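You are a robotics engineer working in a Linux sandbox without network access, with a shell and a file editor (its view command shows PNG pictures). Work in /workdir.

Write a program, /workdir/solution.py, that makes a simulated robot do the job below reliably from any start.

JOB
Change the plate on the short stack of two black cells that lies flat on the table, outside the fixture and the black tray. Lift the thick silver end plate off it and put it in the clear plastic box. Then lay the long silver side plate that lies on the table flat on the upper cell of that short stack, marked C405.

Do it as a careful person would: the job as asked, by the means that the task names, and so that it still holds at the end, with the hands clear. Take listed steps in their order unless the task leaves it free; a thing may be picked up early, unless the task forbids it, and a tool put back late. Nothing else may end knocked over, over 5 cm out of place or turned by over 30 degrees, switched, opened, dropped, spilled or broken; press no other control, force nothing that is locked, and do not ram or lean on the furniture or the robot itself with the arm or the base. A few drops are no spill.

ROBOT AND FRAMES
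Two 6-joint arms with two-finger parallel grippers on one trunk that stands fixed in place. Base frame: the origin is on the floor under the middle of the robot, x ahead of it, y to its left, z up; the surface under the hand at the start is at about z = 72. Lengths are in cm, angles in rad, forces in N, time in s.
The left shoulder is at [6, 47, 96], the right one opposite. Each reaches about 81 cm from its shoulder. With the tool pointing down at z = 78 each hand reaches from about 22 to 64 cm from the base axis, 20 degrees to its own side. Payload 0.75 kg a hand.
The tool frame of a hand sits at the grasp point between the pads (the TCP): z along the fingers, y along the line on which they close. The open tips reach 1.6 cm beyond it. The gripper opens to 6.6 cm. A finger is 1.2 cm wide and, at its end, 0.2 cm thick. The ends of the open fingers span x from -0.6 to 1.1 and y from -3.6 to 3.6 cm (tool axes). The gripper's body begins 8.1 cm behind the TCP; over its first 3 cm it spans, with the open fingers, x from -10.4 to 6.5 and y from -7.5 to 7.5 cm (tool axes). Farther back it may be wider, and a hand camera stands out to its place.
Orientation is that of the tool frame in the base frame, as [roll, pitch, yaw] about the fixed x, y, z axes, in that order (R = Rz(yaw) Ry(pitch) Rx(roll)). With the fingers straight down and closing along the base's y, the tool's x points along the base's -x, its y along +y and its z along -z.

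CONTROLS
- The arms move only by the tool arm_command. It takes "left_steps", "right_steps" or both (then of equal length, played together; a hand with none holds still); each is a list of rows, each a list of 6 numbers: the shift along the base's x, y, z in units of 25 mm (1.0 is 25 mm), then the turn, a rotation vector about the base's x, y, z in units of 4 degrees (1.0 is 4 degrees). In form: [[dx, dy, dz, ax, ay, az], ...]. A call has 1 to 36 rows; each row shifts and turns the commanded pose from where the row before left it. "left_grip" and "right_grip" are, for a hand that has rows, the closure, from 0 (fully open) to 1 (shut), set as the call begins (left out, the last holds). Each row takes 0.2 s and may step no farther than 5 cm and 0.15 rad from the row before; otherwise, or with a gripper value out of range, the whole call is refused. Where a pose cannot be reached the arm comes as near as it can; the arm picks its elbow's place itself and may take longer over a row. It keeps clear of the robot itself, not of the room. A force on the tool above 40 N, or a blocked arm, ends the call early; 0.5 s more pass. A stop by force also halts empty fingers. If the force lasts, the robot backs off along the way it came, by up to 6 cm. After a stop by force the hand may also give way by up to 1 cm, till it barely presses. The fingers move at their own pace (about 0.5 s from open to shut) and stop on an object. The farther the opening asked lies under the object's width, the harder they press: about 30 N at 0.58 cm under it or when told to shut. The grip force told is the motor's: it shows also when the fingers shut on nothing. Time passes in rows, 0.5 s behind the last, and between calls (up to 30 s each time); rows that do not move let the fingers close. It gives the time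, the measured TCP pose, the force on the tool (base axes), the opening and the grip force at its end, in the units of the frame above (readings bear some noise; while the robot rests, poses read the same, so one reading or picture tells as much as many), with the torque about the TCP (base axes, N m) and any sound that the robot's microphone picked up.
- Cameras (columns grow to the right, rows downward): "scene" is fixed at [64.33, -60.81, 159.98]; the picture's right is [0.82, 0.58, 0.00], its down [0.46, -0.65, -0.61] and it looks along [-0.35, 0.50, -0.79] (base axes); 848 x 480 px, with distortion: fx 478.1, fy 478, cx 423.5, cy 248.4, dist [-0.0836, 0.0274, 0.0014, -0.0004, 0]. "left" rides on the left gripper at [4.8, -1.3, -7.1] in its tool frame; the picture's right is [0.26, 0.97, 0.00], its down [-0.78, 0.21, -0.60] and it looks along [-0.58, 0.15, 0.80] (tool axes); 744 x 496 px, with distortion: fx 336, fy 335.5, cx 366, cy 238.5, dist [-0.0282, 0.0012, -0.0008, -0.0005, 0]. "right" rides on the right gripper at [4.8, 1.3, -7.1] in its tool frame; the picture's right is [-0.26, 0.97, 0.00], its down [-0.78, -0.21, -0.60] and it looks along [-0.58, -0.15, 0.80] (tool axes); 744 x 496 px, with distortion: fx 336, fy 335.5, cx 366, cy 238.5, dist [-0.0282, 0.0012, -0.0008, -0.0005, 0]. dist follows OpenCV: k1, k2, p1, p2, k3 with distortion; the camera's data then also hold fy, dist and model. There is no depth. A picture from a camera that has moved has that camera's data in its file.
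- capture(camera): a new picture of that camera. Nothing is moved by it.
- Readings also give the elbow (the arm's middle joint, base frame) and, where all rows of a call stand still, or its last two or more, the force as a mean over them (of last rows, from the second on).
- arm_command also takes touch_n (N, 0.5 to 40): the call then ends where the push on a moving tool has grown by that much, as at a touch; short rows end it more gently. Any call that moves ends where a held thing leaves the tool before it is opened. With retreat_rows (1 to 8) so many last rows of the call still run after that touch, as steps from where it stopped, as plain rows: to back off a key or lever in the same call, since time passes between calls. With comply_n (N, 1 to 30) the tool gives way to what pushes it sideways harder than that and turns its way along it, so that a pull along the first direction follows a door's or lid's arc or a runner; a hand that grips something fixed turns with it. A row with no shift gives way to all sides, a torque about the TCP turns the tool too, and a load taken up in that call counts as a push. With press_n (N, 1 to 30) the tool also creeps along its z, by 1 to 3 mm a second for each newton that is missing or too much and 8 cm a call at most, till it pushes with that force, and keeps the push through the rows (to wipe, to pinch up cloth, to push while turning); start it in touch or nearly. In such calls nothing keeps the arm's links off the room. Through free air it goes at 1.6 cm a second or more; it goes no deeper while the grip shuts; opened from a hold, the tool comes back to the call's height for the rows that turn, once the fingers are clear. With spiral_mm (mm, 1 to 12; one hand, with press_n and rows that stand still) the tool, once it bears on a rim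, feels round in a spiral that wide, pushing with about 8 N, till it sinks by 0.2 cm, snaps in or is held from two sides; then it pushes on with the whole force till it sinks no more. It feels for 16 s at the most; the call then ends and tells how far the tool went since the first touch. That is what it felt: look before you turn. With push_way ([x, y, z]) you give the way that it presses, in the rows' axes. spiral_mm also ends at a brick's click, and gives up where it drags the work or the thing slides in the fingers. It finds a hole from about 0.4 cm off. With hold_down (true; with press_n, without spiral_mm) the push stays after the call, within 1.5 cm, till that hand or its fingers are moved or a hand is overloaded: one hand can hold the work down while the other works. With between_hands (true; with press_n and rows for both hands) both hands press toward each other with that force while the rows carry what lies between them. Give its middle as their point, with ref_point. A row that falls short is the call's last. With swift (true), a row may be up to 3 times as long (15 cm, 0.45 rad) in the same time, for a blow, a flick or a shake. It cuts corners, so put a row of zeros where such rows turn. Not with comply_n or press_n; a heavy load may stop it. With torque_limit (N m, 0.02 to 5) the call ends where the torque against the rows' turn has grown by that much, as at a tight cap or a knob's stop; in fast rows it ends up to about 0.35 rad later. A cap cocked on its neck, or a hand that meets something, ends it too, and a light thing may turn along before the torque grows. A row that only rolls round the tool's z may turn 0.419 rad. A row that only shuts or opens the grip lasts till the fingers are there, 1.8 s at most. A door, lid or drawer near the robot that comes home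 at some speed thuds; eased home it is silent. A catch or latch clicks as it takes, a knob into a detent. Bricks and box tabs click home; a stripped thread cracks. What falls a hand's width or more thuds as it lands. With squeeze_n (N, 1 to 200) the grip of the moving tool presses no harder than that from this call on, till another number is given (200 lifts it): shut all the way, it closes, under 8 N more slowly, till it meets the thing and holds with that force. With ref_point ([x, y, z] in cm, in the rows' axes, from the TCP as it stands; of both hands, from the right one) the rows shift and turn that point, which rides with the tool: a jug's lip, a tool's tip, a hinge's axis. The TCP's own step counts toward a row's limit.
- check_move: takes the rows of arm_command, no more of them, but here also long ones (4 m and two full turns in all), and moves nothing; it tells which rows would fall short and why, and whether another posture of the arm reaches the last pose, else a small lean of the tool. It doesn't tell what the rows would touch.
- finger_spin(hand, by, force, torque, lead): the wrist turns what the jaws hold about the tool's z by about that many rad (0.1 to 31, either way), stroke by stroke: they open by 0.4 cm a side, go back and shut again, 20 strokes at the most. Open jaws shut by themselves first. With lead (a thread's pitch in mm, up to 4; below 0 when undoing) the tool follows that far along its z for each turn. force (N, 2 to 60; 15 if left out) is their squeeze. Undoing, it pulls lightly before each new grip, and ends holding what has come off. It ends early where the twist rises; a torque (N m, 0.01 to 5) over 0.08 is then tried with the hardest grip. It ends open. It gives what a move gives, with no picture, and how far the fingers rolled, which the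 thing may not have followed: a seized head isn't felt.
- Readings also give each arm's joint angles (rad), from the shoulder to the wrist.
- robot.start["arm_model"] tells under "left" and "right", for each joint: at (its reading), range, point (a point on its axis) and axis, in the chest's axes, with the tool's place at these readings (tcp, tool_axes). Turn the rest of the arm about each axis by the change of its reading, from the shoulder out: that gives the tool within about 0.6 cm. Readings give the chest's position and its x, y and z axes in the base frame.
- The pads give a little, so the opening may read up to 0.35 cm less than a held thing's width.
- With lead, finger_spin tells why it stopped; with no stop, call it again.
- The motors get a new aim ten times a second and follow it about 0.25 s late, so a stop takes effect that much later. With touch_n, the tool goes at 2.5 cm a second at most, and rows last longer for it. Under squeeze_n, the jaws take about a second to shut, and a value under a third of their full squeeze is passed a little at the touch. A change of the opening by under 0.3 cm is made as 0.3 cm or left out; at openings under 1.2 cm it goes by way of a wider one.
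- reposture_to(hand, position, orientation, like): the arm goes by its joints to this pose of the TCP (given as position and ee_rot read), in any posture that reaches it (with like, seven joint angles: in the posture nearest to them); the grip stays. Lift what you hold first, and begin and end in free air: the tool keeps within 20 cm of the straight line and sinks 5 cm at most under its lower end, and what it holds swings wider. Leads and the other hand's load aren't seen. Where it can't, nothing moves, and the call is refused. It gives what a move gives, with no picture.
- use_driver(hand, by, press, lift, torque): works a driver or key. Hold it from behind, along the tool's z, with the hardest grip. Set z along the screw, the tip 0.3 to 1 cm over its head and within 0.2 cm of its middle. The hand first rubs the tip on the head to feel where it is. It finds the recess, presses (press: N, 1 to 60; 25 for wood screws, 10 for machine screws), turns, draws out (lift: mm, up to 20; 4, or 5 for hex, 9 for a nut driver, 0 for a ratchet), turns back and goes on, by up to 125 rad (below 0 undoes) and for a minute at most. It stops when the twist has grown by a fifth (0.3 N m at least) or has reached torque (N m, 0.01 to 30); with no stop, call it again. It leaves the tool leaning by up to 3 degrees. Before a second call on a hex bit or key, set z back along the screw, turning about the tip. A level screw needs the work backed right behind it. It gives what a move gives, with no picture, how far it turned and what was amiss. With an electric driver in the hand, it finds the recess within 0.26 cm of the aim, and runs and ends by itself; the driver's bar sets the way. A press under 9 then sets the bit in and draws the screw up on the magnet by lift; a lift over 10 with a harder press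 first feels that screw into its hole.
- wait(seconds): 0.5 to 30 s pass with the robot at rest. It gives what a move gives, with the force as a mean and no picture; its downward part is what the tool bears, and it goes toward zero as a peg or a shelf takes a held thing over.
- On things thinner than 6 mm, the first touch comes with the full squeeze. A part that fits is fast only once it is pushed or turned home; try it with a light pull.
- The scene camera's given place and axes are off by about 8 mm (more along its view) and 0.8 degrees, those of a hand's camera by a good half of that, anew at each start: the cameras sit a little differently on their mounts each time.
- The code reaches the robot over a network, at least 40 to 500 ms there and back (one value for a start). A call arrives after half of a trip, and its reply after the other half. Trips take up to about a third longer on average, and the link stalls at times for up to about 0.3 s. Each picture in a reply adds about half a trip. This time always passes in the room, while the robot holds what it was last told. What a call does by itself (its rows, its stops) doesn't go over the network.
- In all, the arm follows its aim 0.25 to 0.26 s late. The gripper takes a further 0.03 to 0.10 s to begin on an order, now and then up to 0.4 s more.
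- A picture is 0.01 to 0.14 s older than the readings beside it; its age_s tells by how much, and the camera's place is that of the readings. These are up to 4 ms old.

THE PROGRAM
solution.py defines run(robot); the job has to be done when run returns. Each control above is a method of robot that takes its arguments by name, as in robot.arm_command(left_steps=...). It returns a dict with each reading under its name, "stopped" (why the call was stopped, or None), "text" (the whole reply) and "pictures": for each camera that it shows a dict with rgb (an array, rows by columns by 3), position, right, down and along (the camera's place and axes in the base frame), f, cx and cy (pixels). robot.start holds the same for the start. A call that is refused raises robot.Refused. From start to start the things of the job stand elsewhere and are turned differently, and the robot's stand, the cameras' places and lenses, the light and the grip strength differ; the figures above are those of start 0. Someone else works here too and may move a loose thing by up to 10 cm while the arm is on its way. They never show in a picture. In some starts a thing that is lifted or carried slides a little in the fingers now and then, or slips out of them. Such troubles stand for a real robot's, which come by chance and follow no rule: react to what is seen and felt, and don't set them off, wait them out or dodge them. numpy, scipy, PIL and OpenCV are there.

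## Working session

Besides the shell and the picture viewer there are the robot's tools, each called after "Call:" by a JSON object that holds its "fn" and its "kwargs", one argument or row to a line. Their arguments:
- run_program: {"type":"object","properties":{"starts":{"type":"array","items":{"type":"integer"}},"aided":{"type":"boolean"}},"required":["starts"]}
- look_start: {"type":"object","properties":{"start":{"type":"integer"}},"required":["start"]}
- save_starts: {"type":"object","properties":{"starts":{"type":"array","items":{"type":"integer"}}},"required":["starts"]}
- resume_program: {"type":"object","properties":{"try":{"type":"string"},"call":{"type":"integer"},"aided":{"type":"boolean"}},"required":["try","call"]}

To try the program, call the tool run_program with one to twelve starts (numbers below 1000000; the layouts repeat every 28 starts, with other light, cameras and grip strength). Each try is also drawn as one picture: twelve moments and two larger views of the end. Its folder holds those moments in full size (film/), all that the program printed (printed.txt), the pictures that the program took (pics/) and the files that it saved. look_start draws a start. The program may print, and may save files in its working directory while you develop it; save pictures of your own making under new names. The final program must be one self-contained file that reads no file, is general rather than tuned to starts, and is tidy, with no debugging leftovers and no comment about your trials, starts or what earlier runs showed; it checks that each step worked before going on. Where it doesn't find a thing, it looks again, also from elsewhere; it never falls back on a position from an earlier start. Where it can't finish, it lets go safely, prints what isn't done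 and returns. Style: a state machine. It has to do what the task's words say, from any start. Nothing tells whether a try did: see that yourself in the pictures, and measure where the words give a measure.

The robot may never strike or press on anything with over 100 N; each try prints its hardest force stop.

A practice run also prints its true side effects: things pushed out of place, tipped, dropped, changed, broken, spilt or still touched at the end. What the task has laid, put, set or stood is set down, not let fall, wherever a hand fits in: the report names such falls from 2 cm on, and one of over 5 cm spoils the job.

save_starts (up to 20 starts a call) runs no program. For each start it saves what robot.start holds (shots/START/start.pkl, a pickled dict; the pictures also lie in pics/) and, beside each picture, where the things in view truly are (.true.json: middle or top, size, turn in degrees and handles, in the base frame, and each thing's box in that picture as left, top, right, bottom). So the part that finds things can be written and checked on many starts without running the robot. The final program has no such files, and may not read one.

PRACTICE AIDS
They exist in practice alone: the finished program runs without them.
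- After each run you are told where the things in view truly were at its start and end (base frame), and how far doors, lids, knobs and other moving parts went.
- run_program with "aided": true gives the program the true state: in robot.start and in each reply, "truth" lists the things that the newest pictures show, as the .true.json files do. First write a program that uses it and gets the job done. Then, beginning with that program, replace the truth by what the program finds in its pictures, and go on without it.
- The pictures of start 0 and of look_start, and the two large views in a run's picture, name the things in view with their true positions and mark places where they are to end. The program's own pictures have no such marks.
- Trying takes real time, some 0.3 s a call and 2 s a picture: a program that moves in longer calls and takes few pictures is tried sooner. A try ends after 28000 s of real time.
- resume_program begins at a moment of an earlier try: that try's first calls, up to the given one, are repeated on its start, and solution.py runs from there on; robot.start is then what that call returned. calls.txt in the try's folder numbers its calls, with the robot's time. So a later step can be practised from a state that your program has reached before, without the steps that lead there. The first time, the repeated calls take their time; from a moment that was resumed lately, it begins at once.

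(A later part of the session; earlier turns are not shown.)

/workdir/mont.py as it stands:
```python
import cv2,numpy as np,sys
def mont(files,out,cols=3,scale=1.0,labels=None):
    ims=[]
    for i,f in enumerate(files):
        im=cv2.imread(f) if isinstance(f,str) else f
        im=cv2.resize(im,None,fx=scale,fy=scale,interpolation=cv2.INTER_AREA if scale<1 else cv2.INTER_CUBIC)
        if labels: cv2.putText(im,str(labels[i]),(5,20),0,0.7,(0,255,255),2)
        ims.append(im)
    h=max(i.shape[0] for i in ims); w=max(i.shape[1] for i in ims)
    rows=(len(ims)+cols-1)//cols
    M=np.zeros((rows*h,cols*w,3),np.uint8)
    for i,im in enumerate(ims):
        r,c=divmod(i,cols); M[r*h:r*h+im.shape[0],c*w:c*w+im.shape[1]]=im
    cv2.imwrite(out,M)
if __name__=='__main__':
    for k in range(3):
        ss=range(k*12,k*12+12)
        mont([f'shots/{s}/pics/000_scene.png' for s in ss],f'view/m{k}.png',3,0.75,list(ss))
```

```bash
cd /workdir; head -c 9000 runs/035_start55/diag.txt | cut -c1-170
```

```text
[survey] call 0 t 0
    #1 end plate q0.54 s1.00 err [-2.  -0.7  0.2] -0
    #1 stack q0.61 s0.62 err [-1.8 -0.5  0.8] 0
    #1 box q0.57 s1.00 err [-1.5 -0.1  2.6] -0
    #1 side plate q0.60 s1.00 err [-1.7 -0.3  1. ] -1
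[choose] call 5 t 12
    plan right c1.1 carry grip [0.5 0. ] pick [47.7 -3.3 81.5] [90. 30.  0.] place [ 34.1 -29.6  72.9] [ 4. 30.  0.] reach [53.8 25. ]
[approach] call 5 t 12
    #2 end plate q0.54 s0.95 err [-2.1 -0.7 -0. ] -1
    mount q0.73 [ 0.16  0.12 -0.08]
    #3 end plate q0.51 s1.00 err [-1.1 -0.4 -0. ] 5
    shift [-2.  -0.2  0. ] twist [ 0.7 -0.5  5.2] 
[hover] call 9 t 24
    mount q0.79 [ 0.2   0.14 -0.08]
    #4 end plate q0.59 s0.52 err [-2.  -0.7 -0. ] -1
    shift [-2.1 -0.2  0.1] twist [ 1.2 -0.8  4.9] 
[grasp] call 12 t 42
    lowered: off [0.2 0.  0.1] [-0.6  0.5 -0.1]
    shut 0.57
    #5 end plate q0.56 s0.44 err [-1.9 -0.7 -0.5] 0
    route ['[ 35.3 -29.5  77. ] [ 4. 35.  0.]'] 3 from [44.2 -3.9 83.1] [69. 35.  0.] R 49.2
[lift] call 21 t 59
[carry] call 23 t 68
   STOP 25 stopped in row 11 (right hand): the held thing left the tool; the commanded pose is now th
Setback: the part slipped out of the fingers.
[recover] call 25 t 74
[survey] call 28 t 80
    #6 end plate q0.40 s1.00 err [-2.7 -1.  -0.4] -0 true tilt 25
    #6 stack q0.58 s0.82 err [-2.  -0.7  0. ] 0
    #6 box q0.55 s0.92 err [-1.5 -0.1  2.6] -0
    #6 side plate q0.60 s1.00 err [-1.7 -0.3  1. ] -1
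[choose] call 31 t 85
    plan right c1.2 carry grip [-0.  0.] pick [ 38.9 -10.5  81.5] [38.  5.  0.] place [ 33.7 -29.6  72.9] [-176.    5.    0.] reach [50.4 35.4]
[approach] call 31 t 85
    #7 end plate q0.45 s0.67 err [-2.7 -1.  -0.6] 0 true tilt 25
    mount q0.69 [ 0.17  0.05 -0.1 ]
    #8 end plate NONE q0.32
Setback: the end plate isn't where it was.
[recover] call 35 t 96
[survey] call 35 t 96
    #9 end plate q0.40 s1.00 err [-2.7 -1.  -0.3] 0 true tilt 25
    #9 stack q0.58 s0.82 err [-2.  -0.7  0.1] 0
    #9 box q0.54 s0.93 err [-1.5 -0.1  2.6] -0
    #9 side plate q0.60 s1.00 err [-1.7 -0.3  1. ] -1
[choose] call 39 t 114
    plan right c1.2 carry grip [-0.  0.] pick [ 38.9 -10.5  81.5] [38.  5. -0.] place [ 33.7 -29.6  72.9] [-176.    5.    0.] reach [50.4 35.4]
[approach] call 39 t 114
    #10 end plate q0.44 s0.68 err [-2.7 -1.  -0.5] 0 true tilt 25
    mount q0.69 [ 0.21  0.03 -0.08]
    #11 end plate NONE q0.32
Setback: the end plate isn't where it was.
[recover] call 43 t 124
[survey] call 43 t 124
    #12 end plate q0.40 s1.00 err [-2.7 -1.  -0.4] 0 true tilt 25
    #12 stack q0.58 s0.82 err [-2.  -0.7  0. ] 0
    #12 box q0.55 s0.93 err [-1.5 -0.1  2.6] -0
    #12 side plate q0.60 s1.00 err [-1.7 -0.3  1.1] -1
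[choose] call 47 t 140
    plan right c1.2 carry grip [-0.  0.] pick [ 38.9 -10.5  81.5] [38.  5.  0.] place [ 33.7 -29.6  72.9] [-176.    5.    0.] reach [50.4 35.4]
[approach] call 47 t 140
    #13 end plate q0.44 s0.68 err [-2.7 -1.  -0.6] 0 true tilt 25
    mount q0.68 [ 0.23  0.03 -0.13]
    #14 end plate NONE q0.32
Setback: the end plate isn't where it was.
[recover] call 51 t 151
[survey] call 51 t 151
    #15 end plate q0.40 s1.00 err [-2.7 -1.  -0.4] 0 true tilt 25
    #15 stack q0.58 s0.82 err [-2.  -0.7  0. ] 0
    #15 box q0.54 s0.93 err [-1.5 -0.1  2.6] -0
    #15 side plate q0.60 s1.00 err [-1.8 -0.3  0.9] -1
[choose] call 55 t 167
    plan right c3.3 draw grip [-5.1  5.6] pick [31.5 -9.3 81.5] [38. 10.  0.] place [33.3 -2.8 81.5] [18. 10.  0.] reach [44.8 51.4]
[approach] call 55 t 167
    #16 end plate q0.44 s0.67 err [-2.7 -1.  -0.5] 0 true tilt 25
    mount q0.67 [ 0.22  0.01 -0.08]
    #17 end plate NONE q0.32
Setback: the end plate isn't where it was.
[recover] call 59 t 177
[survey] call 59 t 177
    #18 end plate q0.40 s1.00 err [-2.7 -1.  -0.4] 0 true tilt 25
    #18 stack q0.58 s0.82 err [-2.  -0.7  0.1] 0
    #18 box q0.54 s0.93 err [-1.5 -0.1  2.6] -0
    #18 side plate q0.60 s1.00 err [-1.8 -0.3  1. ] -1
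[choose] call 63 t 193
    plan right c3.4 draw grip [0.3 5.6] pick [35.8 -5.9 81.5] [38. 25.  0.] place [38.5 -1.1 81.5] [18. 25.  0.] reach [44.6 51.2]
[approach] call 63 t 193
    #19 end plate q0.44 s0.67 err [-2.6 -1.  -0.3] 0 true tilt 25
    mount q0.69 [ 0.24  0.06 -0.21]
    #20 end plate NONE q0.33
Setback: the end plate isn't where it was.
[recover] call 67 t 203
[survey] call 67 t 203
    #21 end plate q0.40 s1.00 err [-2.7 -1.  -0.4] 0 true tilt 25
    #21 stack q0.58 s0.82 err [-2.  -0.7  0.1] 0
    #21 box q0.54 s0.93 err [-1.5 -0.1  2.7] -0
    #21 side plate q0.60 s1.00 err [-1.7 -0.3  1. ] -1
[choose] call 71 t 220
    plan right c1.2 carry grip [-0.  0.] pick [ 38.9 -10.5  81.5] [38.  5.  0.] place [ 33.7 -29.6  72.9] [-176.    5.    0.] reach [50.4 35.4]
[approach] call 71 t 220
    #22 end plate q0.44 s0.68 err [-2.7 -1.  -0.4] 0 true tilt 25
    mount q0.68 [ 0.21  0.06 -0.05]
    #23 end plate NONE q0.32
Setback: the end plate isn't where it was.
[recover] call 75 t 230
[survey] call 75 t 230
    #24 end plate q0.40 s1.00 err [-2.7 -1.  -0.4] 0 true tilt 25
    #24 stack q0.58 s0.82 err [-2.  -0.7  0. ] 0
    #24 box q0.54 s0.93 err [-1.5 -0.1  2.6] -0
    #24 side plate q0.60 s1.00 err [-1.7 -0.3  1.1] -1
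[choose] call 79 t 246
    plan left c3.9 draw grip [8.3 2.3] pick [44.  -3.6 81.5] [-52.  30.   0.] place [46.1  0.5 81.5] [-62.  30.   0.] reach [53.4 51.9]
[approach] call 79 t 246
    #25 end plate q0.40 s0.92 err [-2.8 -1.1 -1.1] 1 true tilt 25
    mount q0.73 [ 0.18 -0.11 -0.37]
    #26 end plate q0.44 s0.84 err [ 2.1 -3.   1.9] 4 LEAN 44 true tilt 25
Setback: there is no safe way to move the end plate.
[recover] call 83 t 256
[survey] call 83 t 256
    mount q0.75 [0.24 0.02 0.01]
    #28 end plate NONE q0.25
    mount q0.76 [0.14 0.03 0.17]
    #29 end plate q0.50 s0.55 err [ 4.2 -5.9  3. ] -1 LEAN 51 true tilt 25
    #29 stack q0.63 s0.64 err [-11.4  -8.9  -1.4] 38
    #29 box q0.53 s0.86 err [-1.6 -0.2  2.6] -0
    #29 side plate q0.60 s1.00 err [-1.7 -0.3  1. ] -1
[choose] call 93 t 288
Setback: there is no safe way to move the end plate.
[recover] call 93 t 288
[survey] call 93 t 288
    mount q0.76 [0.26 0.   0.04]
    #31 end plate NONE q0.33
    mount q0.70 [ 0.19 -0.    0.08]
    #32 end plate NONE q0.62
    mount q0.73 [ 0.15 -0.01  0.05]
    #33 end plate NONE q0.39
    mount q0.71 [ 0.31 -0.02  0.15]
    #34 end plate NONE q0.35
    mount q0.78 [ 0.15 -0.01  0.02]
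    #35 end plate q0.43 s1.00 err [ 2.  -6.1 -0.4] 0 LEAN 54 true tilt 25
    #35 stack q0.64 s0.64 err [-11.1  -8.7  -0.3] 38
    #35 box q0.54 s0.86 err [-1.6 -0.2  2.6] -0
    #35 side plate q0.60 s1.00 err [-1.8 -0.3  0.9] -1
[choose] call 111 t 354
Setback: there is no safe way to move the end plate.
[recover] call 111 t 354
[survey] call 111 t 354
    mount q0.79 [0.23 0.03 0.03]
    #37 end plate NONE q0.37
    mount q0.73 [ 0.22 -0.    0.07]
    #38 end plate NONE q0.35
    mount q0.74 [ 0.18 -0.    0.04]
    #39 end plate NONE q0.45
    mount q0.78 [0.22 0.01 0.03]
    #40 end plate NONE q0.33
    mount q0.74 [0.17 0.05 0.02]
    #41 end plate q0.45 s0.41 err [ 4.1 -6.3  3.3] -3 LEAN 54 true tilt 25
    #41 stack q0.64 s0.64 err [-11.1  -8.7  -0.3] 37
    #41 box q0.54 s0.85 err [-1.6 -0.2  2.6] -0
    #41 side plate q0.60 s1.00 err [-1.8 -0.3  0.9] -1
[choose] call 129 t 416
Setback: there is no safe way to move the end plate.
[recover] call 129 t 416
[survey] call 129 t 416
    mount q0.78 [0.22 0.03 0.  ]
    #43 end plate NONE q0.34
    mount q0.79 [0.18 0.03 0.07]
    #44 end plate NONE q0.35
    mount q0.71 [0.2  0.01 0.08]
    #45 end plate NONE q0.48
    mount q0.81 [ 0.18 -0.    0.05]
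    #46 end plate NONE q0.34
    mount q0.71 [ 0.22 -0.02  0.1 ]
    #47 end plate NONE q0.43
    mount q0.78 [0.21 0.01 0.08]
    #48 end plate NONE q0.41
    mount q0.72 [ 0.23 -0.01  0.1 ]
    #49 end plate q0.47 s0.40 err [ 4.  -4.8  4. ] -1 LEAN 49 true tilt 25
    #49 stack q0.65 s0.61 err [-11.1  -8.7  -0.2] 37
    #49 box q0.53 s0.86 err [-1.6 -0.2  2.5] -0
    #49 side plate q0.60 s1.00 err [-1.7 -0.3  1. ] -1
[choose] call 153 t 502
Setback: there is no safe way to move the end plate.
[recover] call 153 t 502
[survey] call 153 t 502
    mount q0.76 [ 0.21 -0.02  0.06]
    #51 end plate NONE q0.30
    mount q0.79 [0.18 0.03 0.09]
    #52 end plate NONE q0.36
    mount q0.83 [ 0.19 -0.07 -0.4 ]
    #53 end plate q0.58 s0.59 err [ 0.1 -0.1  4.6] 3 LEAN 26 true tilt 25
    #53 stack NONE q0.72
    #53 box q0.53 s0.92 err [-1.5 -0.1  2.7] 0
    #53 side plate q0.60 s1.00 err [-1.8 -0.3  0.9] -1
[choose] call 167 t 550
    plan left c4.5 draw grip [8.3 2.8] pick [45.7 -2.6 82.7] [-40.  28. -20.] place [39.4 10.7 72.5] [-66.  10.   0.] reach [54.  46.7]
[approach] call 167 t 550
    mount q0.71 [ 0.24 -0.06 -0.42]
    #55 end plate q0.60 s0.87 err [-0.4  0.2  4.1] 3 LEAN 26 true tilt 25
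[hover] call 171 t 563
    mount q0.73 [ 0.11 -0.13 -0.42]
    #56 end plate q0.57 s0.43 err [ 1.2 -0.8  4.3] 5 LEAN 27 true tilt 25
    mount q0.75 [ 0.16 -0.09 -0.4 ]
    #57 end plat
```

```bash
cd /workdir; cat dev/rp.py; sed -n 1,60p runs/035_start66/diag.txt | cut -c1-170; echo ------; sed -n 1,45p runs/035_start67/diag.txt | cut -c1-170
```

```text
import sys,json,time,pickle,glob; sys.path.insert(0,'/workdir')
for f in sorted(glob.glob('/workdir/src/*.py')): exec(compile(open(f).read(),f,'exec'))
from mont import mont
np.set_printoptions(suppress=True,precision=2,linewidth=220)
_s=open('/workdir/dev/diag.py').read(); exec(_s[_s.index('def truth_things'):_s.index('class Spy')])
class Fake:
    def __init__(s,start): s.start=start
def load(run):
    _,start,L=pickle.load(open(glob.glob(f'/workdir/runs/{run}*/log.pkl')[0] if '/' not in run else run,'rb')); return start,L
def pics(run):
    start,L=load(run); out=[]; T=truth_things(start.get('truth'))
    for e in L:
        if e[0]!='pic': continue
        _,cam,pic,truth,arms,state,things,shift,shape=e[:9]
        pic=dict(pic); T=dict(T); T.update(truth_things(truth))
        A=[Arm(Fake(start),s) for s in('left','right')]
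        for a,x in zip(A,arms): a.tcp,a.R_read,a.twist,a.opening=x[:4]; a.shift=x[4] if len(x)>4 else np.zeros(3); a.shoulder=a.shoulder+a.shift
        out.append(dict(cam=cam,pic=pic,T=T,arms=A,state=state,things=things,grip=shift,shape=shape,arm=A[cam=='right'],n=len(out)+1,run=run))
    return out
def picture(p):
    pic=dict(p['pic']); pic['rgb']=cv2.imdecode(pic['rgb'],1); return pic
def view_of(p,twist=True,margin=14):
    pic=picture(p)
    if p['cam']=='scene': return View(pic).without([b for a in p['arms'] for b in a.bodies()],4)
    a=p['arm']; v=View(pic,a.tcp); v.camera.position+=a.shift
    if not twist: a.twist=np.eye(3)
    v.camera=v.camera.turned(a.R@a.R_read.T); return v.without(a.fingers(),margin)
def draw(view,items,scale=1):
    im=view.rgb[...,::-1].copy(); im[view.free==0]=im[view.free==0]//4*3+np.array([50,0,0],np.uint8)
    im=cv2.resize(im,None,fx=scale,fy=scale,interpolation=cv2.INTER_CUBIC)
    for th,cam,col in items:
        P,_=seen_edges(th,cam)
        for u in cam.project(th.world(P)):
            if abs(u).max()<5000: cv2.circle(im,tuple(np.round((u+0.5)*scale-0.5).astype(int)),1,col,-1)
    return im
SH={s.name:s for s in(END_PLATE,SIDE_PLATE,BOX,STACK)}
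def cmds(run,a=0,b=999):
    start,L=load(run); A={s:Arm(Fake(start),s) for s in('left','right')}
    for i,e in enumerate(L):
        if e[0]=='cmd' and a<=i+1<=b:
            s=e[1]; r=e[4]; arm=A[s]; arm.read(r); p=arm.pose; P=arm.posture(p)
            print(i+1,s[0],e[3],'d',e[2][:3]*2.5,'p',p[:3],(p[3:]/DEG).round(0),'reach %.1f bend %.0f'%(P.reach,P.wrist_bend/DEG),'F',r[s+'_ft_force'],'w',r[s+'_grip_width'],(r['stopped'] or '')[:22])
[survey] call 0 t 0
    #1 end plate q0.55 s1.00 err [ 1.5 -0.9 -2.1] -0
    #1 stack q0.61 s0.57 err [ 1.7 -1.1 -0.7] -0
    #1 box q0.76 s0.99 err [ 1.5 -1.  -0.4] -1
    #1 side plate q0.60 s1.00 err [ 1.8 -1.2 -1. ] 0
[choose] call 5 t 10
    plan left c4.9 draw grip [8.3 1.9] pick [54.5  4.  81.5] [-5. 40.  0.] place [52.4  6.1 81.5] [-20.  40.   0.] reach [54.8 49.8]
[approach] call 5 t 10
    #2 end plate q0.55 s1.00 err [ 1.5 -0.9 -2. ] -0
    mount q0.61 [ 1.16  0.34 -1.1 ]
    #3 end plate q0.57 s0.92 err [ 0.3  1.4 -0.7] 2
    shift [ 1.4 -2.2  0.7] twist [-0.7 -1.8  3.2] 
[hover] call 9 t 21
    mount q0.69 [ 1.19  0.34 -1.15]
    #4 end plate q0.57 s0.48 err [ 1.6 -1.3  0.1] 1
    shift [ 1.5 -2.3  0.6] twist [ 0.5 -2.3  3.4] 
[grasp] call 12 t 35
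    lowered: off [-0.1 -0.   0.2] [ 0.2  0.1 -0.1]
    shut 1.58
    #5 end plate q0.53 s0.88 err [ 1.6 -0.9 -1.8] -1
[draw] call 21 t 48
[survey] call 25 t 58
    #6 end plate q0.54 s1.00 err [ 1.5 -0.9 -2.2] -0
    #6 stack NONE q0.49
    #6 box q0.76 s1.00 err [ 1.5 -1.  -0.4] -0
    #6 side plate q0.60 s1.00 err [ 1.9 -1.1 -1.1] 0
[choose] call 28 t 64
    plan right c0.9 carry grip [0.5 0. ] pick [51.8 -2.1 81.5] [67. 30.  0.] place [ 39.1 -26.   72.9] [180.  30.   0.] reach [55.2 48.1]
[approach] call 28 t 64
    #7 end plate q0.55 s0.71 err [ 1.5 -0.9 -2.3] 0
    mount q0.74 [ 0.96 -0.09 -0.65]
    #8 end plate q0.58 s0.77 err [-0.9 -0.5 -0.4] 4
    shift [ 1.7 -0.7  0.4] twist [ 1.4 -3.2  3.9] 
[hover] call 32 t 74
    mount q0.75 [ 0.97 -0.09 -0.59]
    #9 end plate q0.55 s0.61 err [ 1.7 -1.4 -0.3] 0
    shift [ 1.7 -0.8  0.7] twist [ 1.5 -3.3  3.9] 
[grasp] call 35 t 89
    lowered: off [0.1 0.2 0.1] [ 0.3  0.7 -0.1]
    shut 0.58
    #10 end plate q0.34 s0.40 err [ 1.4 -1.  -1.5] 0
    route ['[ 39.1 -26.   77. ] [180.  30.   0.]'] 4 from [43.2 -1.1 83.1] [37. 30.  0.] R 50.3
[lift] call 43 t 104
[carry] call 45 t 114
   STOP 49 stopped in row 14 (right hand): the held thing left the tool; the commanded pose is now th
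Setback: the part slipped out of the fingers.
[recover] call 49 t 127
[survey] call 52 t 132
    #11 end plate NONE q0.39
    #11 end plate NONE q0.39
    mount q0.81 [ 0.95 -0.06 -0.65]
    #12 end plate q0.57 s0.82 err [ 1.8 -1.2  0.9] -0
    shift [ 1.7 -0.8 -0.3] twist [-0.8 -3.1  3.3] 
    #12 end plate q0.39 s1.00 err [ 1.2 -1.1 -1.4] -1
    #12 stack q0.59 s1.00 err [ 1.7 -1.2 -0.4] -0
    #12 box q0.77 s0.91 err [ 1.5 -1.  -0.5] -1
    #12 side plate q0.60 s1.00 err [ 1.8 -1.1 -1.1] 0
[choose] call 58 t 146
    plan left c0.7 carry grip [0.4 5.3] pick [52.8 27.9 72.2] [ 8. 45.  0.] place [55.6  1.  81.2] [-5. 45.  0.] reach [37.5 54.6]
[approach] call 58 t 146
------
[survey] call 0 t 0
    #1 end plate q0.51 s1.00 err [-0.6 -1.  -0.8] -0
    #1 stack q0.58 s0.59 err [-0.5 -1.  -0.9] 0
    #1 box q0.71 s0.98 err [-0.9 -0.8  0.7] -1
    #1 side plate q0.65 s1.00 err [-0.7 -0.9 -0. ] -0
[choose] call 5 t 11
    plan right c0.4 carry grip [0.5 0. ] pick [49.1 -3.6 81.5] [90. 30.  0.] place [ 36.  -30.2  72.9] [-11.  30.   0.] reach [54.7 27.7]
[approach] call 5 t 11
    #2 end plate q0.52 s0.83 err [-0.6 -1.  -0.6] -0
    mount q0.78 [ 0.47 -0.04 -0.49]
    #3 end plate q0.48 s0.89 err [ 1.3 -0.7 -0. ] -6
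    shift [-0.8 -0.5  0. ] twist [ 1.6  0.3 -6.9] 
[hover] call 9 t 22
    mount q0.79 [ 0.75 -0.   -0.43]
    #4 end plate q0.52 s0.56 err [-0.8 -1.2 -0.2] -0
    shift [-0.8 -0.4  0.2] twist [ 1.4 -0.5 -7. ] 
[grasp] call 12 t 40
    lowered: off [0.1 0.2 0.2] [-0.   0.5 -0.2]
    shut 0.58
    #5 end plate q0.36 s0.40 err [-0.6 -1.  -0.3] -1
    route ['[ 34.1 -29.8  77.1] [169.  30.   0.]'] 4 from [46.4 -5.4 83.2] [55. 30.  0.] R 49.6
[lift] call 20 t 55
[carry] call 22 t 64
[aim] call 26 t 77
    shift [0.1 4.7 0.2] twist [ 1.4 -0.5 -7. ] 
    load q0.39 err [0.3 4.6 0.5] -0 true tilt 1
    #6 box q0.72 s0.51 err [-0.9 -0.8  0.6] -0
    route ['[ 34.1 -29.8  77.1] [171.  30.   0.]'] 2 from [ 34.7 -24.5  96.7] [171.  31.  -3.] R 46.1
[set_down] call 27 t 77
   STOP 30 stopped in row 10 (right hand): the held thing left the tool; the commanded pose is now th
Setback: the part slipped out of the fingers.
[recover] call 30 t 85
[survey] call 33 t 91
    #7 end plate q0.53 s1.00 err [-0.9 -1.2 -1. ] -0
    #7 stack q0.60 s1.00 err [-0.6 -0.9 -0.5] -0
    #7 box q0.67 s0.93 err [-0.9 -0.8  0.7] -0
    #7 side plate q0.65 s1.00 err [-0.7 -0.9 -0.1] -0
[choose] call 36 t 98
    plan left c3.2 carry grip [-0.4 -5.3] pick [38.2 22.3 72.2] [-49.  -0.   0.] place [53.6 27.  72.2] [60.  0.  0.] reach [41.5 51.8]
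[approach] call 36 t 98
    #8 side plate q0.65 s0.95 err [-0.6 -0.9 -0. ] -0
    mount q0.82 [ 0.34 -0.12 -0.15]
    #9 side plate q0.59 s0.99 err [-0.6 -1.   0.3] -5
    shift [-0.7 -0.5 -0.3] twist [ 4.5  0.8 -5.2] 
[hover] call 40 t 112
```

View /workdir/runs/035_start55/film.png

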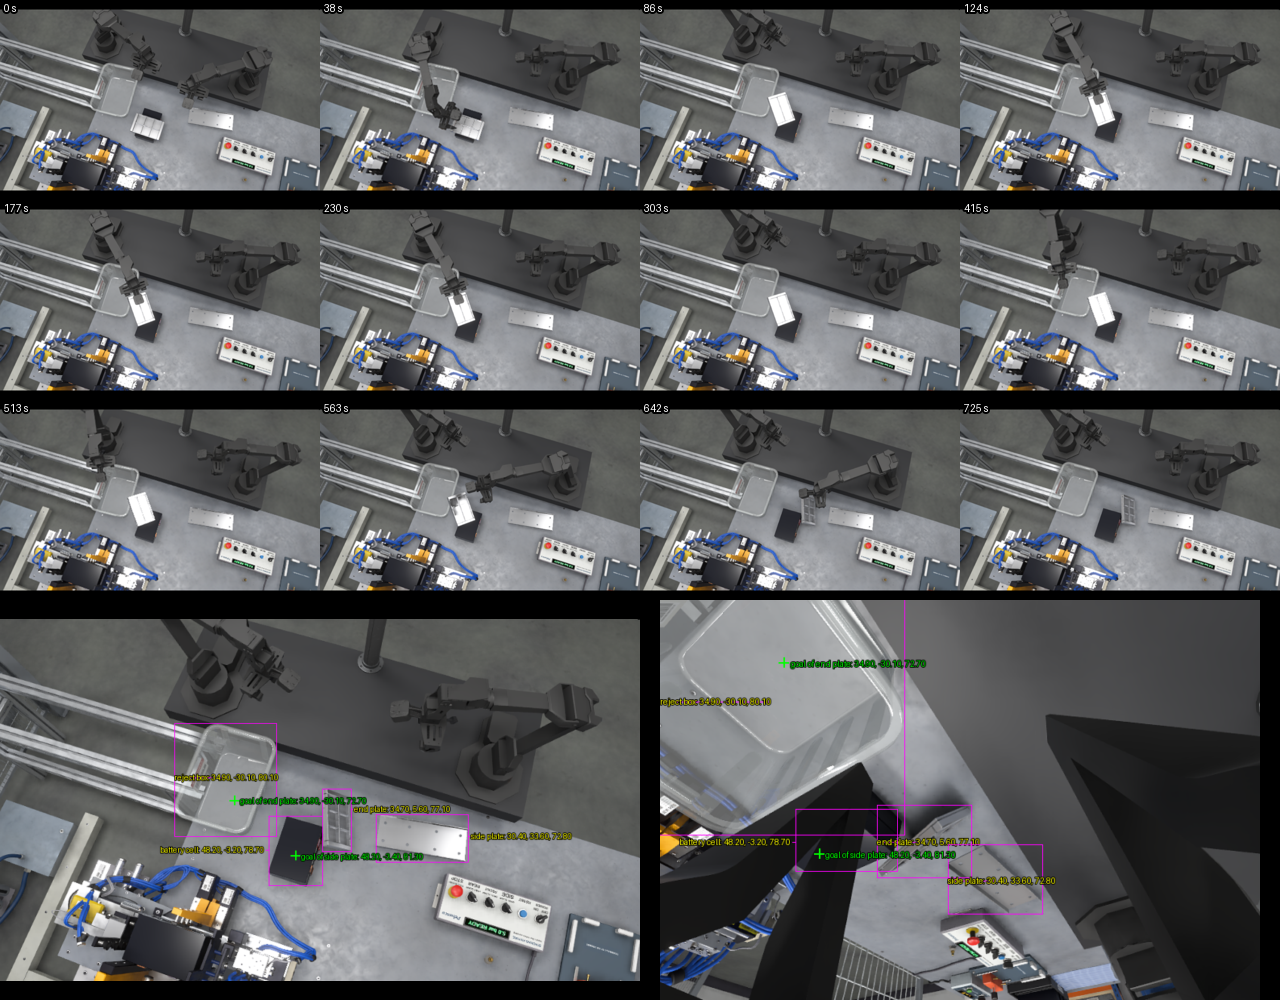

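```bash
cd /workdir; ls runs | tr '\n' ' ' | tail -c 2500; echo; grep -n -i "fallen\|retake\|unset\|dropped" src_v*/f_job.py | cut -c1-200; ls runs/035_start66; ls runs/034*
```

```text
003_start4 004_start0 005_start11 006_start13 006_start4 007_start11 008_start11 009_start11 010_start11 011_start0 011_start1 011_start2 011_start3 011_start4 011_start5 012_start4 013_start0 013_start1 013_start2 014_start0 015_start1 016_start1 017_start1 018_start1 019_start1 020_start1 023_start0 023_start1 023_start2 023_start5 024_start2 024_start3 024_start5 024_start6 024_start7 024_start8 025_start2 026_start2 027_start5 028_start5 029_start10 029_start12 029_start13 029_start14 029_start15 029_start16 029_start17 029_start9 030_start12 030_start18 030_start19 030_start2 030_start20 030_start21 030_start22 030_start23 030_start24 030_start25 030_start26 030_start27 031_start28 031_start29 031_start30 031_start31 031_start32 031_start33 031_start34 031_start35 031_start36 031_start37 031_start38 031_start39 032_start40 032_start41 032_start42 032_start43 032_start44 032_start45 032_start46 032_start47 032_start48 032_start49 032_start50 032_start51 033_start52 033_start53 033_start54 033_start55 033_start56 033_start57 033_start58 033_start59 033_start60 033_start61 033_start62 033_start63 034_start63 035_start52 035_start55 035_start58 035_start62 035_start63 035_start64 035_start65 035_start66 035_start67 035_start68 035_start69 035_start70 
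src_v4/f_job.py:51:        self.shape = self.leg = self.launch = self.stops = self.fallen = None
src_v4/f_job.py:301:        """Take on the next part; one that has fallen is set down anew wherever it has landed."""
src_v4/f_job.py:302:        self.shape = self.fallen or (END_PLATE if not self.boxed() else SIDE_PLATE if not self.laid() else None)
src_v4/f_job.py:305:        self.leg, self.fallen, self.rounds = None, None, self.rounds + 1
src_v4/f_job.py:410:                    self.fallen = self.shape
src_v5/f_job.py:44:        self.shape = self.leg = self.launch = self.stops = self.fallen = None
src_v5/f_job.py:307:        """Take on the next part; one that has fallen is set down anew wherever it has landed."""
src_v5/f_job.py:308:        self.shape = self.fallen or (END_PLATE if not self.boxed() else SIDE_PLATE if not self.laid() else None)
src_v5/f_job.py:311:        self.leg = self.fallen = None
src_v5/f_job.py:430:                    self.fallen = self.shape
src_v6/f_job.py:64:        self.retakes = 0  # tries left to set a fallen part down anew
src_v6/f_job.py:345:        """Take on the next part; one that has fallen is set down anew wherever it has landed."""
src_v6/f_job.py:346:        if self.retakes:
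src_v6/f_job.py:347:            self.retakes -= 1
src_v6/f_job.py:456:        self.retakes = 0
src_v6/f_job.py:471:                    self.retakes = 3
src_v7/f_job.py:65:        self.fallen = set()  # the shapes that have fallen from the hand and haven't been set down since
src_v7/f_job.py:472:        self.fallen.discard(self.shape)
src_v7/f_job.py:487:                    self.fallen.add(self.shape)
src_v7/f_job.py:496:        for shape in self.fallen:
calls.txt
diag.txt
film
film.png
log.pkl
pics
printed.txt
solution.py
calls.txt
film
film.png
pics
printed.txt
solution.py
```

```bash
cd /workdir; grep -l "slipped" runs/*/diag.txt | tr '\n' ' '; echo; for f in runs/03[0-5]*/diag.txt; do if grep -q "slipped out" $f; then echo "$f: $(grep -B6 'slipped out' $f | grep -o '^\[[a-z_]*\]' | tr '\n' ' ')"; fi; done
```

```text
runs/013_start1/diag.txt runs/023_start1/diag.txt runs/023_start2/diag.txt runs/023_start5/diag.txt runs/024_start2/diag.txt runs/024_start5/diag.txt runs/024_start6/diag.txt runs/024_start8/diag.txt runs/026_start2/diag.txt runs/029_start12/diag.txt runs/029_start17/diag.txt runs/029_start9/diag.txt runs/030_start19/diag.txt runs/030_start23/diag.txt runs/030_start24/diag.txt runs/030_start25/diag.txt runs/031_start33/diag.txt runs/032_start40/diag.txt runs/032_start41/diag.txt runs/032_start46/diag.txt runs/032_start51/diag.txt runs/033_start53/diag.txt runs/033_start55/diag.txt runs/033_start61/diag.txt runs/033_start62/diag.txt runs/035_start55/diag.txt runs/035_start62/diag.txt runs/035_start64/diag.txt runs/035_start66/diag.txt runs/035_start67/diag.txt 
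runs/030_start19/diag.txt: [lift] [set_down] 
runs/030_start23/diag.txt: [lift] [lift] [set_down] 
runs/030_start24/diag.txt: [lift] [carry] 
runs/030_start25/diag.txt: [lift] 
runs/031_start33/diag.txt: [lift] 
runs/032_start40/diag.txt: [lift] [carry] [lift] [carry] [lift] [carry] [lift] [carry] [lift] 
runs/032_start41/diag.txt: [lift] [carry] 
runs/032_start46/diag.txt: [lift] [carry] [lift] [lift] [carry] [set_down] 
runs/032_start51/diag.txt: [lift] 
runs/033_start53/diag.txt: [set_down] 
runs/033_start55/diag.txt: [lift] [set_down] 
runs/033_start61/diag.txt: [lift] 
runs/033_start62/diag.txt: [lift] [lift] [carry] 
runs/035_start55/diag.txt: [lift] [carry] 
runs/035_start62/diag.txt: [lift] [carry] 
runs/035_start64/diag.txt: [lift] [lift] [carry] 
runs/035_start66/diag.txt: [lift] [carry] [lift] [carry] 
runs/035_start67/diag.txt: [set_down] 
```

```bash
cd /workdir; for r in 032_start46 030_start19 030_start23 033_start55; do echo "== $r"; grep -n "slipped out" runs/$r/diag.txt | tail -3; awk '/\[set_down\]/{p=1} p' runs/$r/diag.txt | grep -v "^    #.*\(stack\|box\)" | grep -A42 -B2 -m1 "xxxx" ; n=$(grep -n -A2 '^\[set_down' runs/$r/diag.txt | grep STOP | tail -1 | cut -d- -f1); sed -n "$((n-4)),$((n+38))p" runs/$r/diag.txt | grep -v "^    #.*\(stack\|box\)" | cut -c1-150; done
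```

```text
== 032_start46
119:Setback: the part slipped out of the fingers.
143:Setback: the part slipped out of the fingers.
173:Setback: the part slipped out of the fingers.
    load q0.45 err [-1.1  1.6  2.6] -1 true tilt 6
    route ['[52.9  3.3 85.6] [-7. 45.  0.]'] 2 from [52.4  4.9 93.1] [-8. 46.  4.] R 55.4
[set_down] call 197 t 415
   STOP 199 stopped in row 9 (left hand): the held thing left the tool; the commanded pose is now the 
Setback: the part slipped out of the fingers.
[recover] call 199 t 420
[survey] call 202 t 428
    #39 end plate q0.38 s0.94 err [-1.4  0.1 -1.5] -1
    #39 side plate q0.56 s0.94 err [-1.   1.2 -0. ] -1
[choose] call 206 t 440
    plan left c1.0 carry grip [ 1.6 -5.3] pick [50.8  4.1 81.2] [-7. 40.  0.] place [51.   3.5 81.2] [-6. 40.  0.] reach [54.1 54.9]
[approach] call 206 t 440
    #40 side plate q0.56 s0.94 err [-1.   1.2 -0. ] -1
    #41 side plate q0.63 s0.99 err [-0.8  1.8  0.4] -1
    shift [-1.   1.2 -0.7] twist [-1.  -0.3 -1.7] 
[hover] call 210 t 449
    #42 side plate q0.61 s0.40 err [-1.1  1.1 -0.4] -1
    shift [-0.9  1.4 -0.2] twist [-0.4  0.2 -1.8] 
[grasp] call 213 t 461
    lowered: off [-0.1 -0.  -0. ] [ 0.2  0.1 -0.2]
    shut 0.14
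    #43 side plate q0.57 s0.57 err [-1.   1.3  0. ] -1
    route ['[51.   3.5 86.6] [-6. 40.  0.]'] 2 from [50.8  4.1 84.2] [-7. 40.  0.] R 53.8
[lift] call 223 t 474
[carry] call 225 t 480
[aim] call 226 t 482
    shift [-0.9  1.3 -0.2] twist [-0.4  0.2 -1.8] 
    load q0.53 err [-1.   1.2  0.6] -0 true tilt 2
    route ['[50.9  3.6 86.6] [-6. 40.  0.]'] 2 from [51.   4.1 86.5] [-7. 40.  0.] R 54.3
[set_down] call 227 t 482
    lowered: off [0.1 0.1 0. ] [ 0.5  0.1 -0.1]
[survey] call 238 t 500
    #45 end plate q0.37 s0.94 err [-1.4  0.  -1.5] -1
    #45 side plate q0.56 s0.94 err [-1.   1.2 -0. ] -1
[choose] call 242 t 510
[finish] call 242 t 510
Done: the end plate is in the box and the side plate lies on the stack.
== 030_start19
112:Setback: the part slipped out of the fingers.
156:Setback: the part slipped out of the fingers.
    load q0.56 err [1.1 0.3 0.9] 1 true tilt 4
    route ['[53.  25.2 76.3] [15. 15.  0.]'] 2 from [53.6 24.9 79.2] [15. 17.  1.] R 46.8
[set_down] call 174 t 358
   STOP 178 stopped in row 3 (left hand): the held thing left the tool; the commanded pose is now the 
Setback: the part slipped out of the fingers.
[recover] call 178 t 365
[survey] call 181 t 371
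    #37 end plate q0.35 s1.00 err [ 1.   0.5 -0.1] 1
    #37 side plate q0.62 s1.00 err [1.1 0.8 0.7] -1
[choose] call 184 t 378
    plan left c0.4 carry grip [0.4 5.3] pick [52.9 25.4 72.2] [14. 40.  0.] place [59.6  7.7 81.2] [-0. 40.  0.] reach [40.7 54.7]
[approach] call 184 t 378
    #38 side plate q0.62 s1.00 err [1.1 0.8 0.7] -1
    #39 side plate q0.71 s0.94 err [1.5 0.  0.5] -1
    shift [ 1.8  0.8 -0.9] twist [-1.1 -1.5 -2.3] 
[hover] call 188 t 388
    #40 side plate q0.66 s0.43 err [ 0.7  0.9 -1.3] 1
    shift [2.1 0.4 0.5] twist [ 0.5 -0.1 -2. ] 
    #41 side plate q0.57 s0.40 err [0.9 0.5 0.1] -1
    shift [2.1 0.5 0.4] twist [ 0.4 -0.4 -1.9] 
[grasp] call 195 t 406
    lowered: off [ 0.3 -0.3  0.4] [ 0.8  0.5 -1.2]
    shut 0.14
    #42 side plate q0.61 s0.56 err [1.  0.9 1. ] 0
    route ['[59.6  7.7 86. ] [-0. 45.  0.]'] 2 from [53.3 25.1 74.6] [14. 45.  0.] R 41.1
[lift] call 203 t 416
[carry] call 205 t 420
[aim] call 207 t 426
    shift [ 2.3 -0.1  0.4] twist [ 0.4 -0.4 -1.9] 
    load q0.60 err [1.1 0.4 0.3] -0 true tilt 2
    route ['[59.6  7.7 86. ] [ 2. 45.  0.]'] 2 from [60.1  7.  87.5] [ 2. 46. -3.] R 54.6
[set_down] call 208 t 426
    lowered: off [ 0.2 -0.2 -0. ] [ 0.4  0.5 -0.7]
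[survey] call 218 t 442
    #44 end plate q0.35 s0.99 err [ 0.9  0.3 -0.3] 1
    #44 side plate q0.63 s0.99 err [1.1 0.9 0.8] -0
[choose] call 222 t 453
== 030_start23
22:Setback: the part slipped out of the fingers.
77:Setback: the part slipped out of the fingers.
125:Setback: the part slipped out of the fingers.
    load q0.69 err [-1.7 -0.3  0.9] 0 true tilt 1
    route ['[36.2 13.  77.1] [-165.   15.    0.]'] 4 from [40.4 11.6 85.6] [ 1. 14.  0.] R 48.6
[set_down] call 136 t 290
   STOP 138 stopped in row 18 (left hand): the held thing left the tool; the commanded pose is now the
Setback: the part slipped out of the fingers.
[recover] call 138 t 297
[survey] call 141 t 302
    #29 end plate NONE q0.27
    #29 side plate q0.62 s1.00 err [-1.9 -0.5  0.8] 0
[choose] call 144 t 307
    plan left c3.1 carry grip [ 2.6 -5.3] pick [46.9 15.8 72.2] [-81.  45.   0.] place [50.  -2.2 81.2] [-15.  45.   0.] reach [45.  55.2]
[approach] call 144 t 307
    #30 side plate q0.64 s0.92 err [-1.9 -0.5  0.7] -0
    #31 side plate q0.64 s0.88 err [-2.  -0.2 -0.1] 2
    shift [-1.9  0.1  0.3] twist [ 3.6 -0.  -1. ] 
[hover] call 148 t 316
    #32 side plate q0.44 s0.40 err [-2.6 -2.8 -0.6] -2
    shift [-1.6  2.5  0.8] twist [ 6.3 -0.9 -5. ] 
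    #33 side plate NONE q0.38
Setback: the side plate isn't under the hand.
[recover] call 156 t 334
[survey] call 156 t 334
    #34 end plate NONE q0.27
    #34 side plate q0.62 s1.00 err [-1.9 -0.5  0.7] 0
[choose] call 160 t 344
    plan left c3.2 carry grip [0.4 5.3] pick [36.8 12.  72.2] [99. -0.  0.] place [37.  13.2 72.2] [15.  0.  0.] reach [50.  51.4]
[approach] call 160 t 344
    #35 side plate q0.62 s1.00 err [-1.9 -0.5  0.8] 0
    #36 side plate q0.60 s0.83 err [-2.5  2.5  0.4] 5
    shift [-2.   0.1  0.4] twist [-2.3  2.9 -0.1] 
[hover] call 165 t 363
    #37 side plate q0.55 s0.40 err [-2.4 -0.6 -1.1] -2
    shift [-1.7 -0.2  1.5] twist [-3.7  3.  -2.6] 
    plan left c1.9 carry grip [ 1.6 -5.3] pick [47.  14.8 72.2] [-81.  45.   0.] place [50.5 -2.5 81.2] [-10.  45.   0.] reach [46.  55.1]
    #38 side plate q0.62 s0.41 err [-2.4 -0.8  0.8] 4
    shift [-1.2 -0.3  0.7] twist [ 1.1 -2.3 -1.9] 
[grasp] call 174 t 393
    lowered: off [ 0.3 -0.2  0.1] [-0.2  0.5  0.2]
== 033_start55
22:Setback: the part slipped out of the fingers.
52:Setback: the part slipped out of the fingers.
    load q0.43 err [-1.8 -0.7  2.2] 1 true tilt 6
    route ['[ 35.4 -29.5  76.9] [ 2. 35.  0.]'] 2 from [ 31.4 -29.4  95.9] [ 3. 36.  1.] R 29.0
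[set_down] call 53 t 134
   STOP 56 stopped in row 3 (right hand): the held thing left the tool; the commanded pose is now the
Setback: the part slipped out of the fingers.
[recover] call 56 t 143
[survey] call 59 t 150
    #12 end plate q0.52 s1.00 err [-2.5 -0.8  0.3] -0
    #12 side plate q0.59 s1.00 err [-1.7 -0.3  1. ] -1
[choose] call 62 t 157
    plan left c3.1 carry grip [-0.4 -5.3] pick [33.7 33.7 72.2] [-83.  -0.   0.] place [53.6 27.  72.2] [60.  0.  0.] reach [31.2 51.8]
[approach] call 62 t 157
    #13 side plate q0.60 s1.00 err [-1.7 -0.3  1. ] -1
    #14 side plate q0.70 s1.00 err [ 0.4 -0.3 -0.2] 3
    shift [-1.8  0.3  0.2] twist [-0.6  2.6  3.8] 
[hover] call 66 t 168
    #15 side plate NONE q0.16
Setback: the side plate isn't under the hand.
[recover] call 69 t 183
[survey] call 69 t 183
    #16 end plate q0.52 s1.00 err [-2.5 -0.8  0.2] -0
    #16 side plate q0.60 s1.00 err [-1.6 -0.3  1.2] -0
[choose] call 72 t 191
Setback: there is no safe way to move the side plate.
[recover] call 72 t 191
[survey] call 72 t 191
    #17 end plate q0.52 s1.00 err [-2.5 -0.8  0.2] -0
    #17 side plate q0.60 s1.00 err [-1.7 -0.2  0.9] -0
[choose] call 73 t 191
Setback: there is no safe way to move the side plate.
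[recover] call 73 t 191
[survey] call 73 t 191
    #18 end plate q0.52 s1.00 err [-2.5 -0.7  0.2] -0
    #18 side plate q0.60 s1.00 err [-1.7 -0.2  0.9] -0
```

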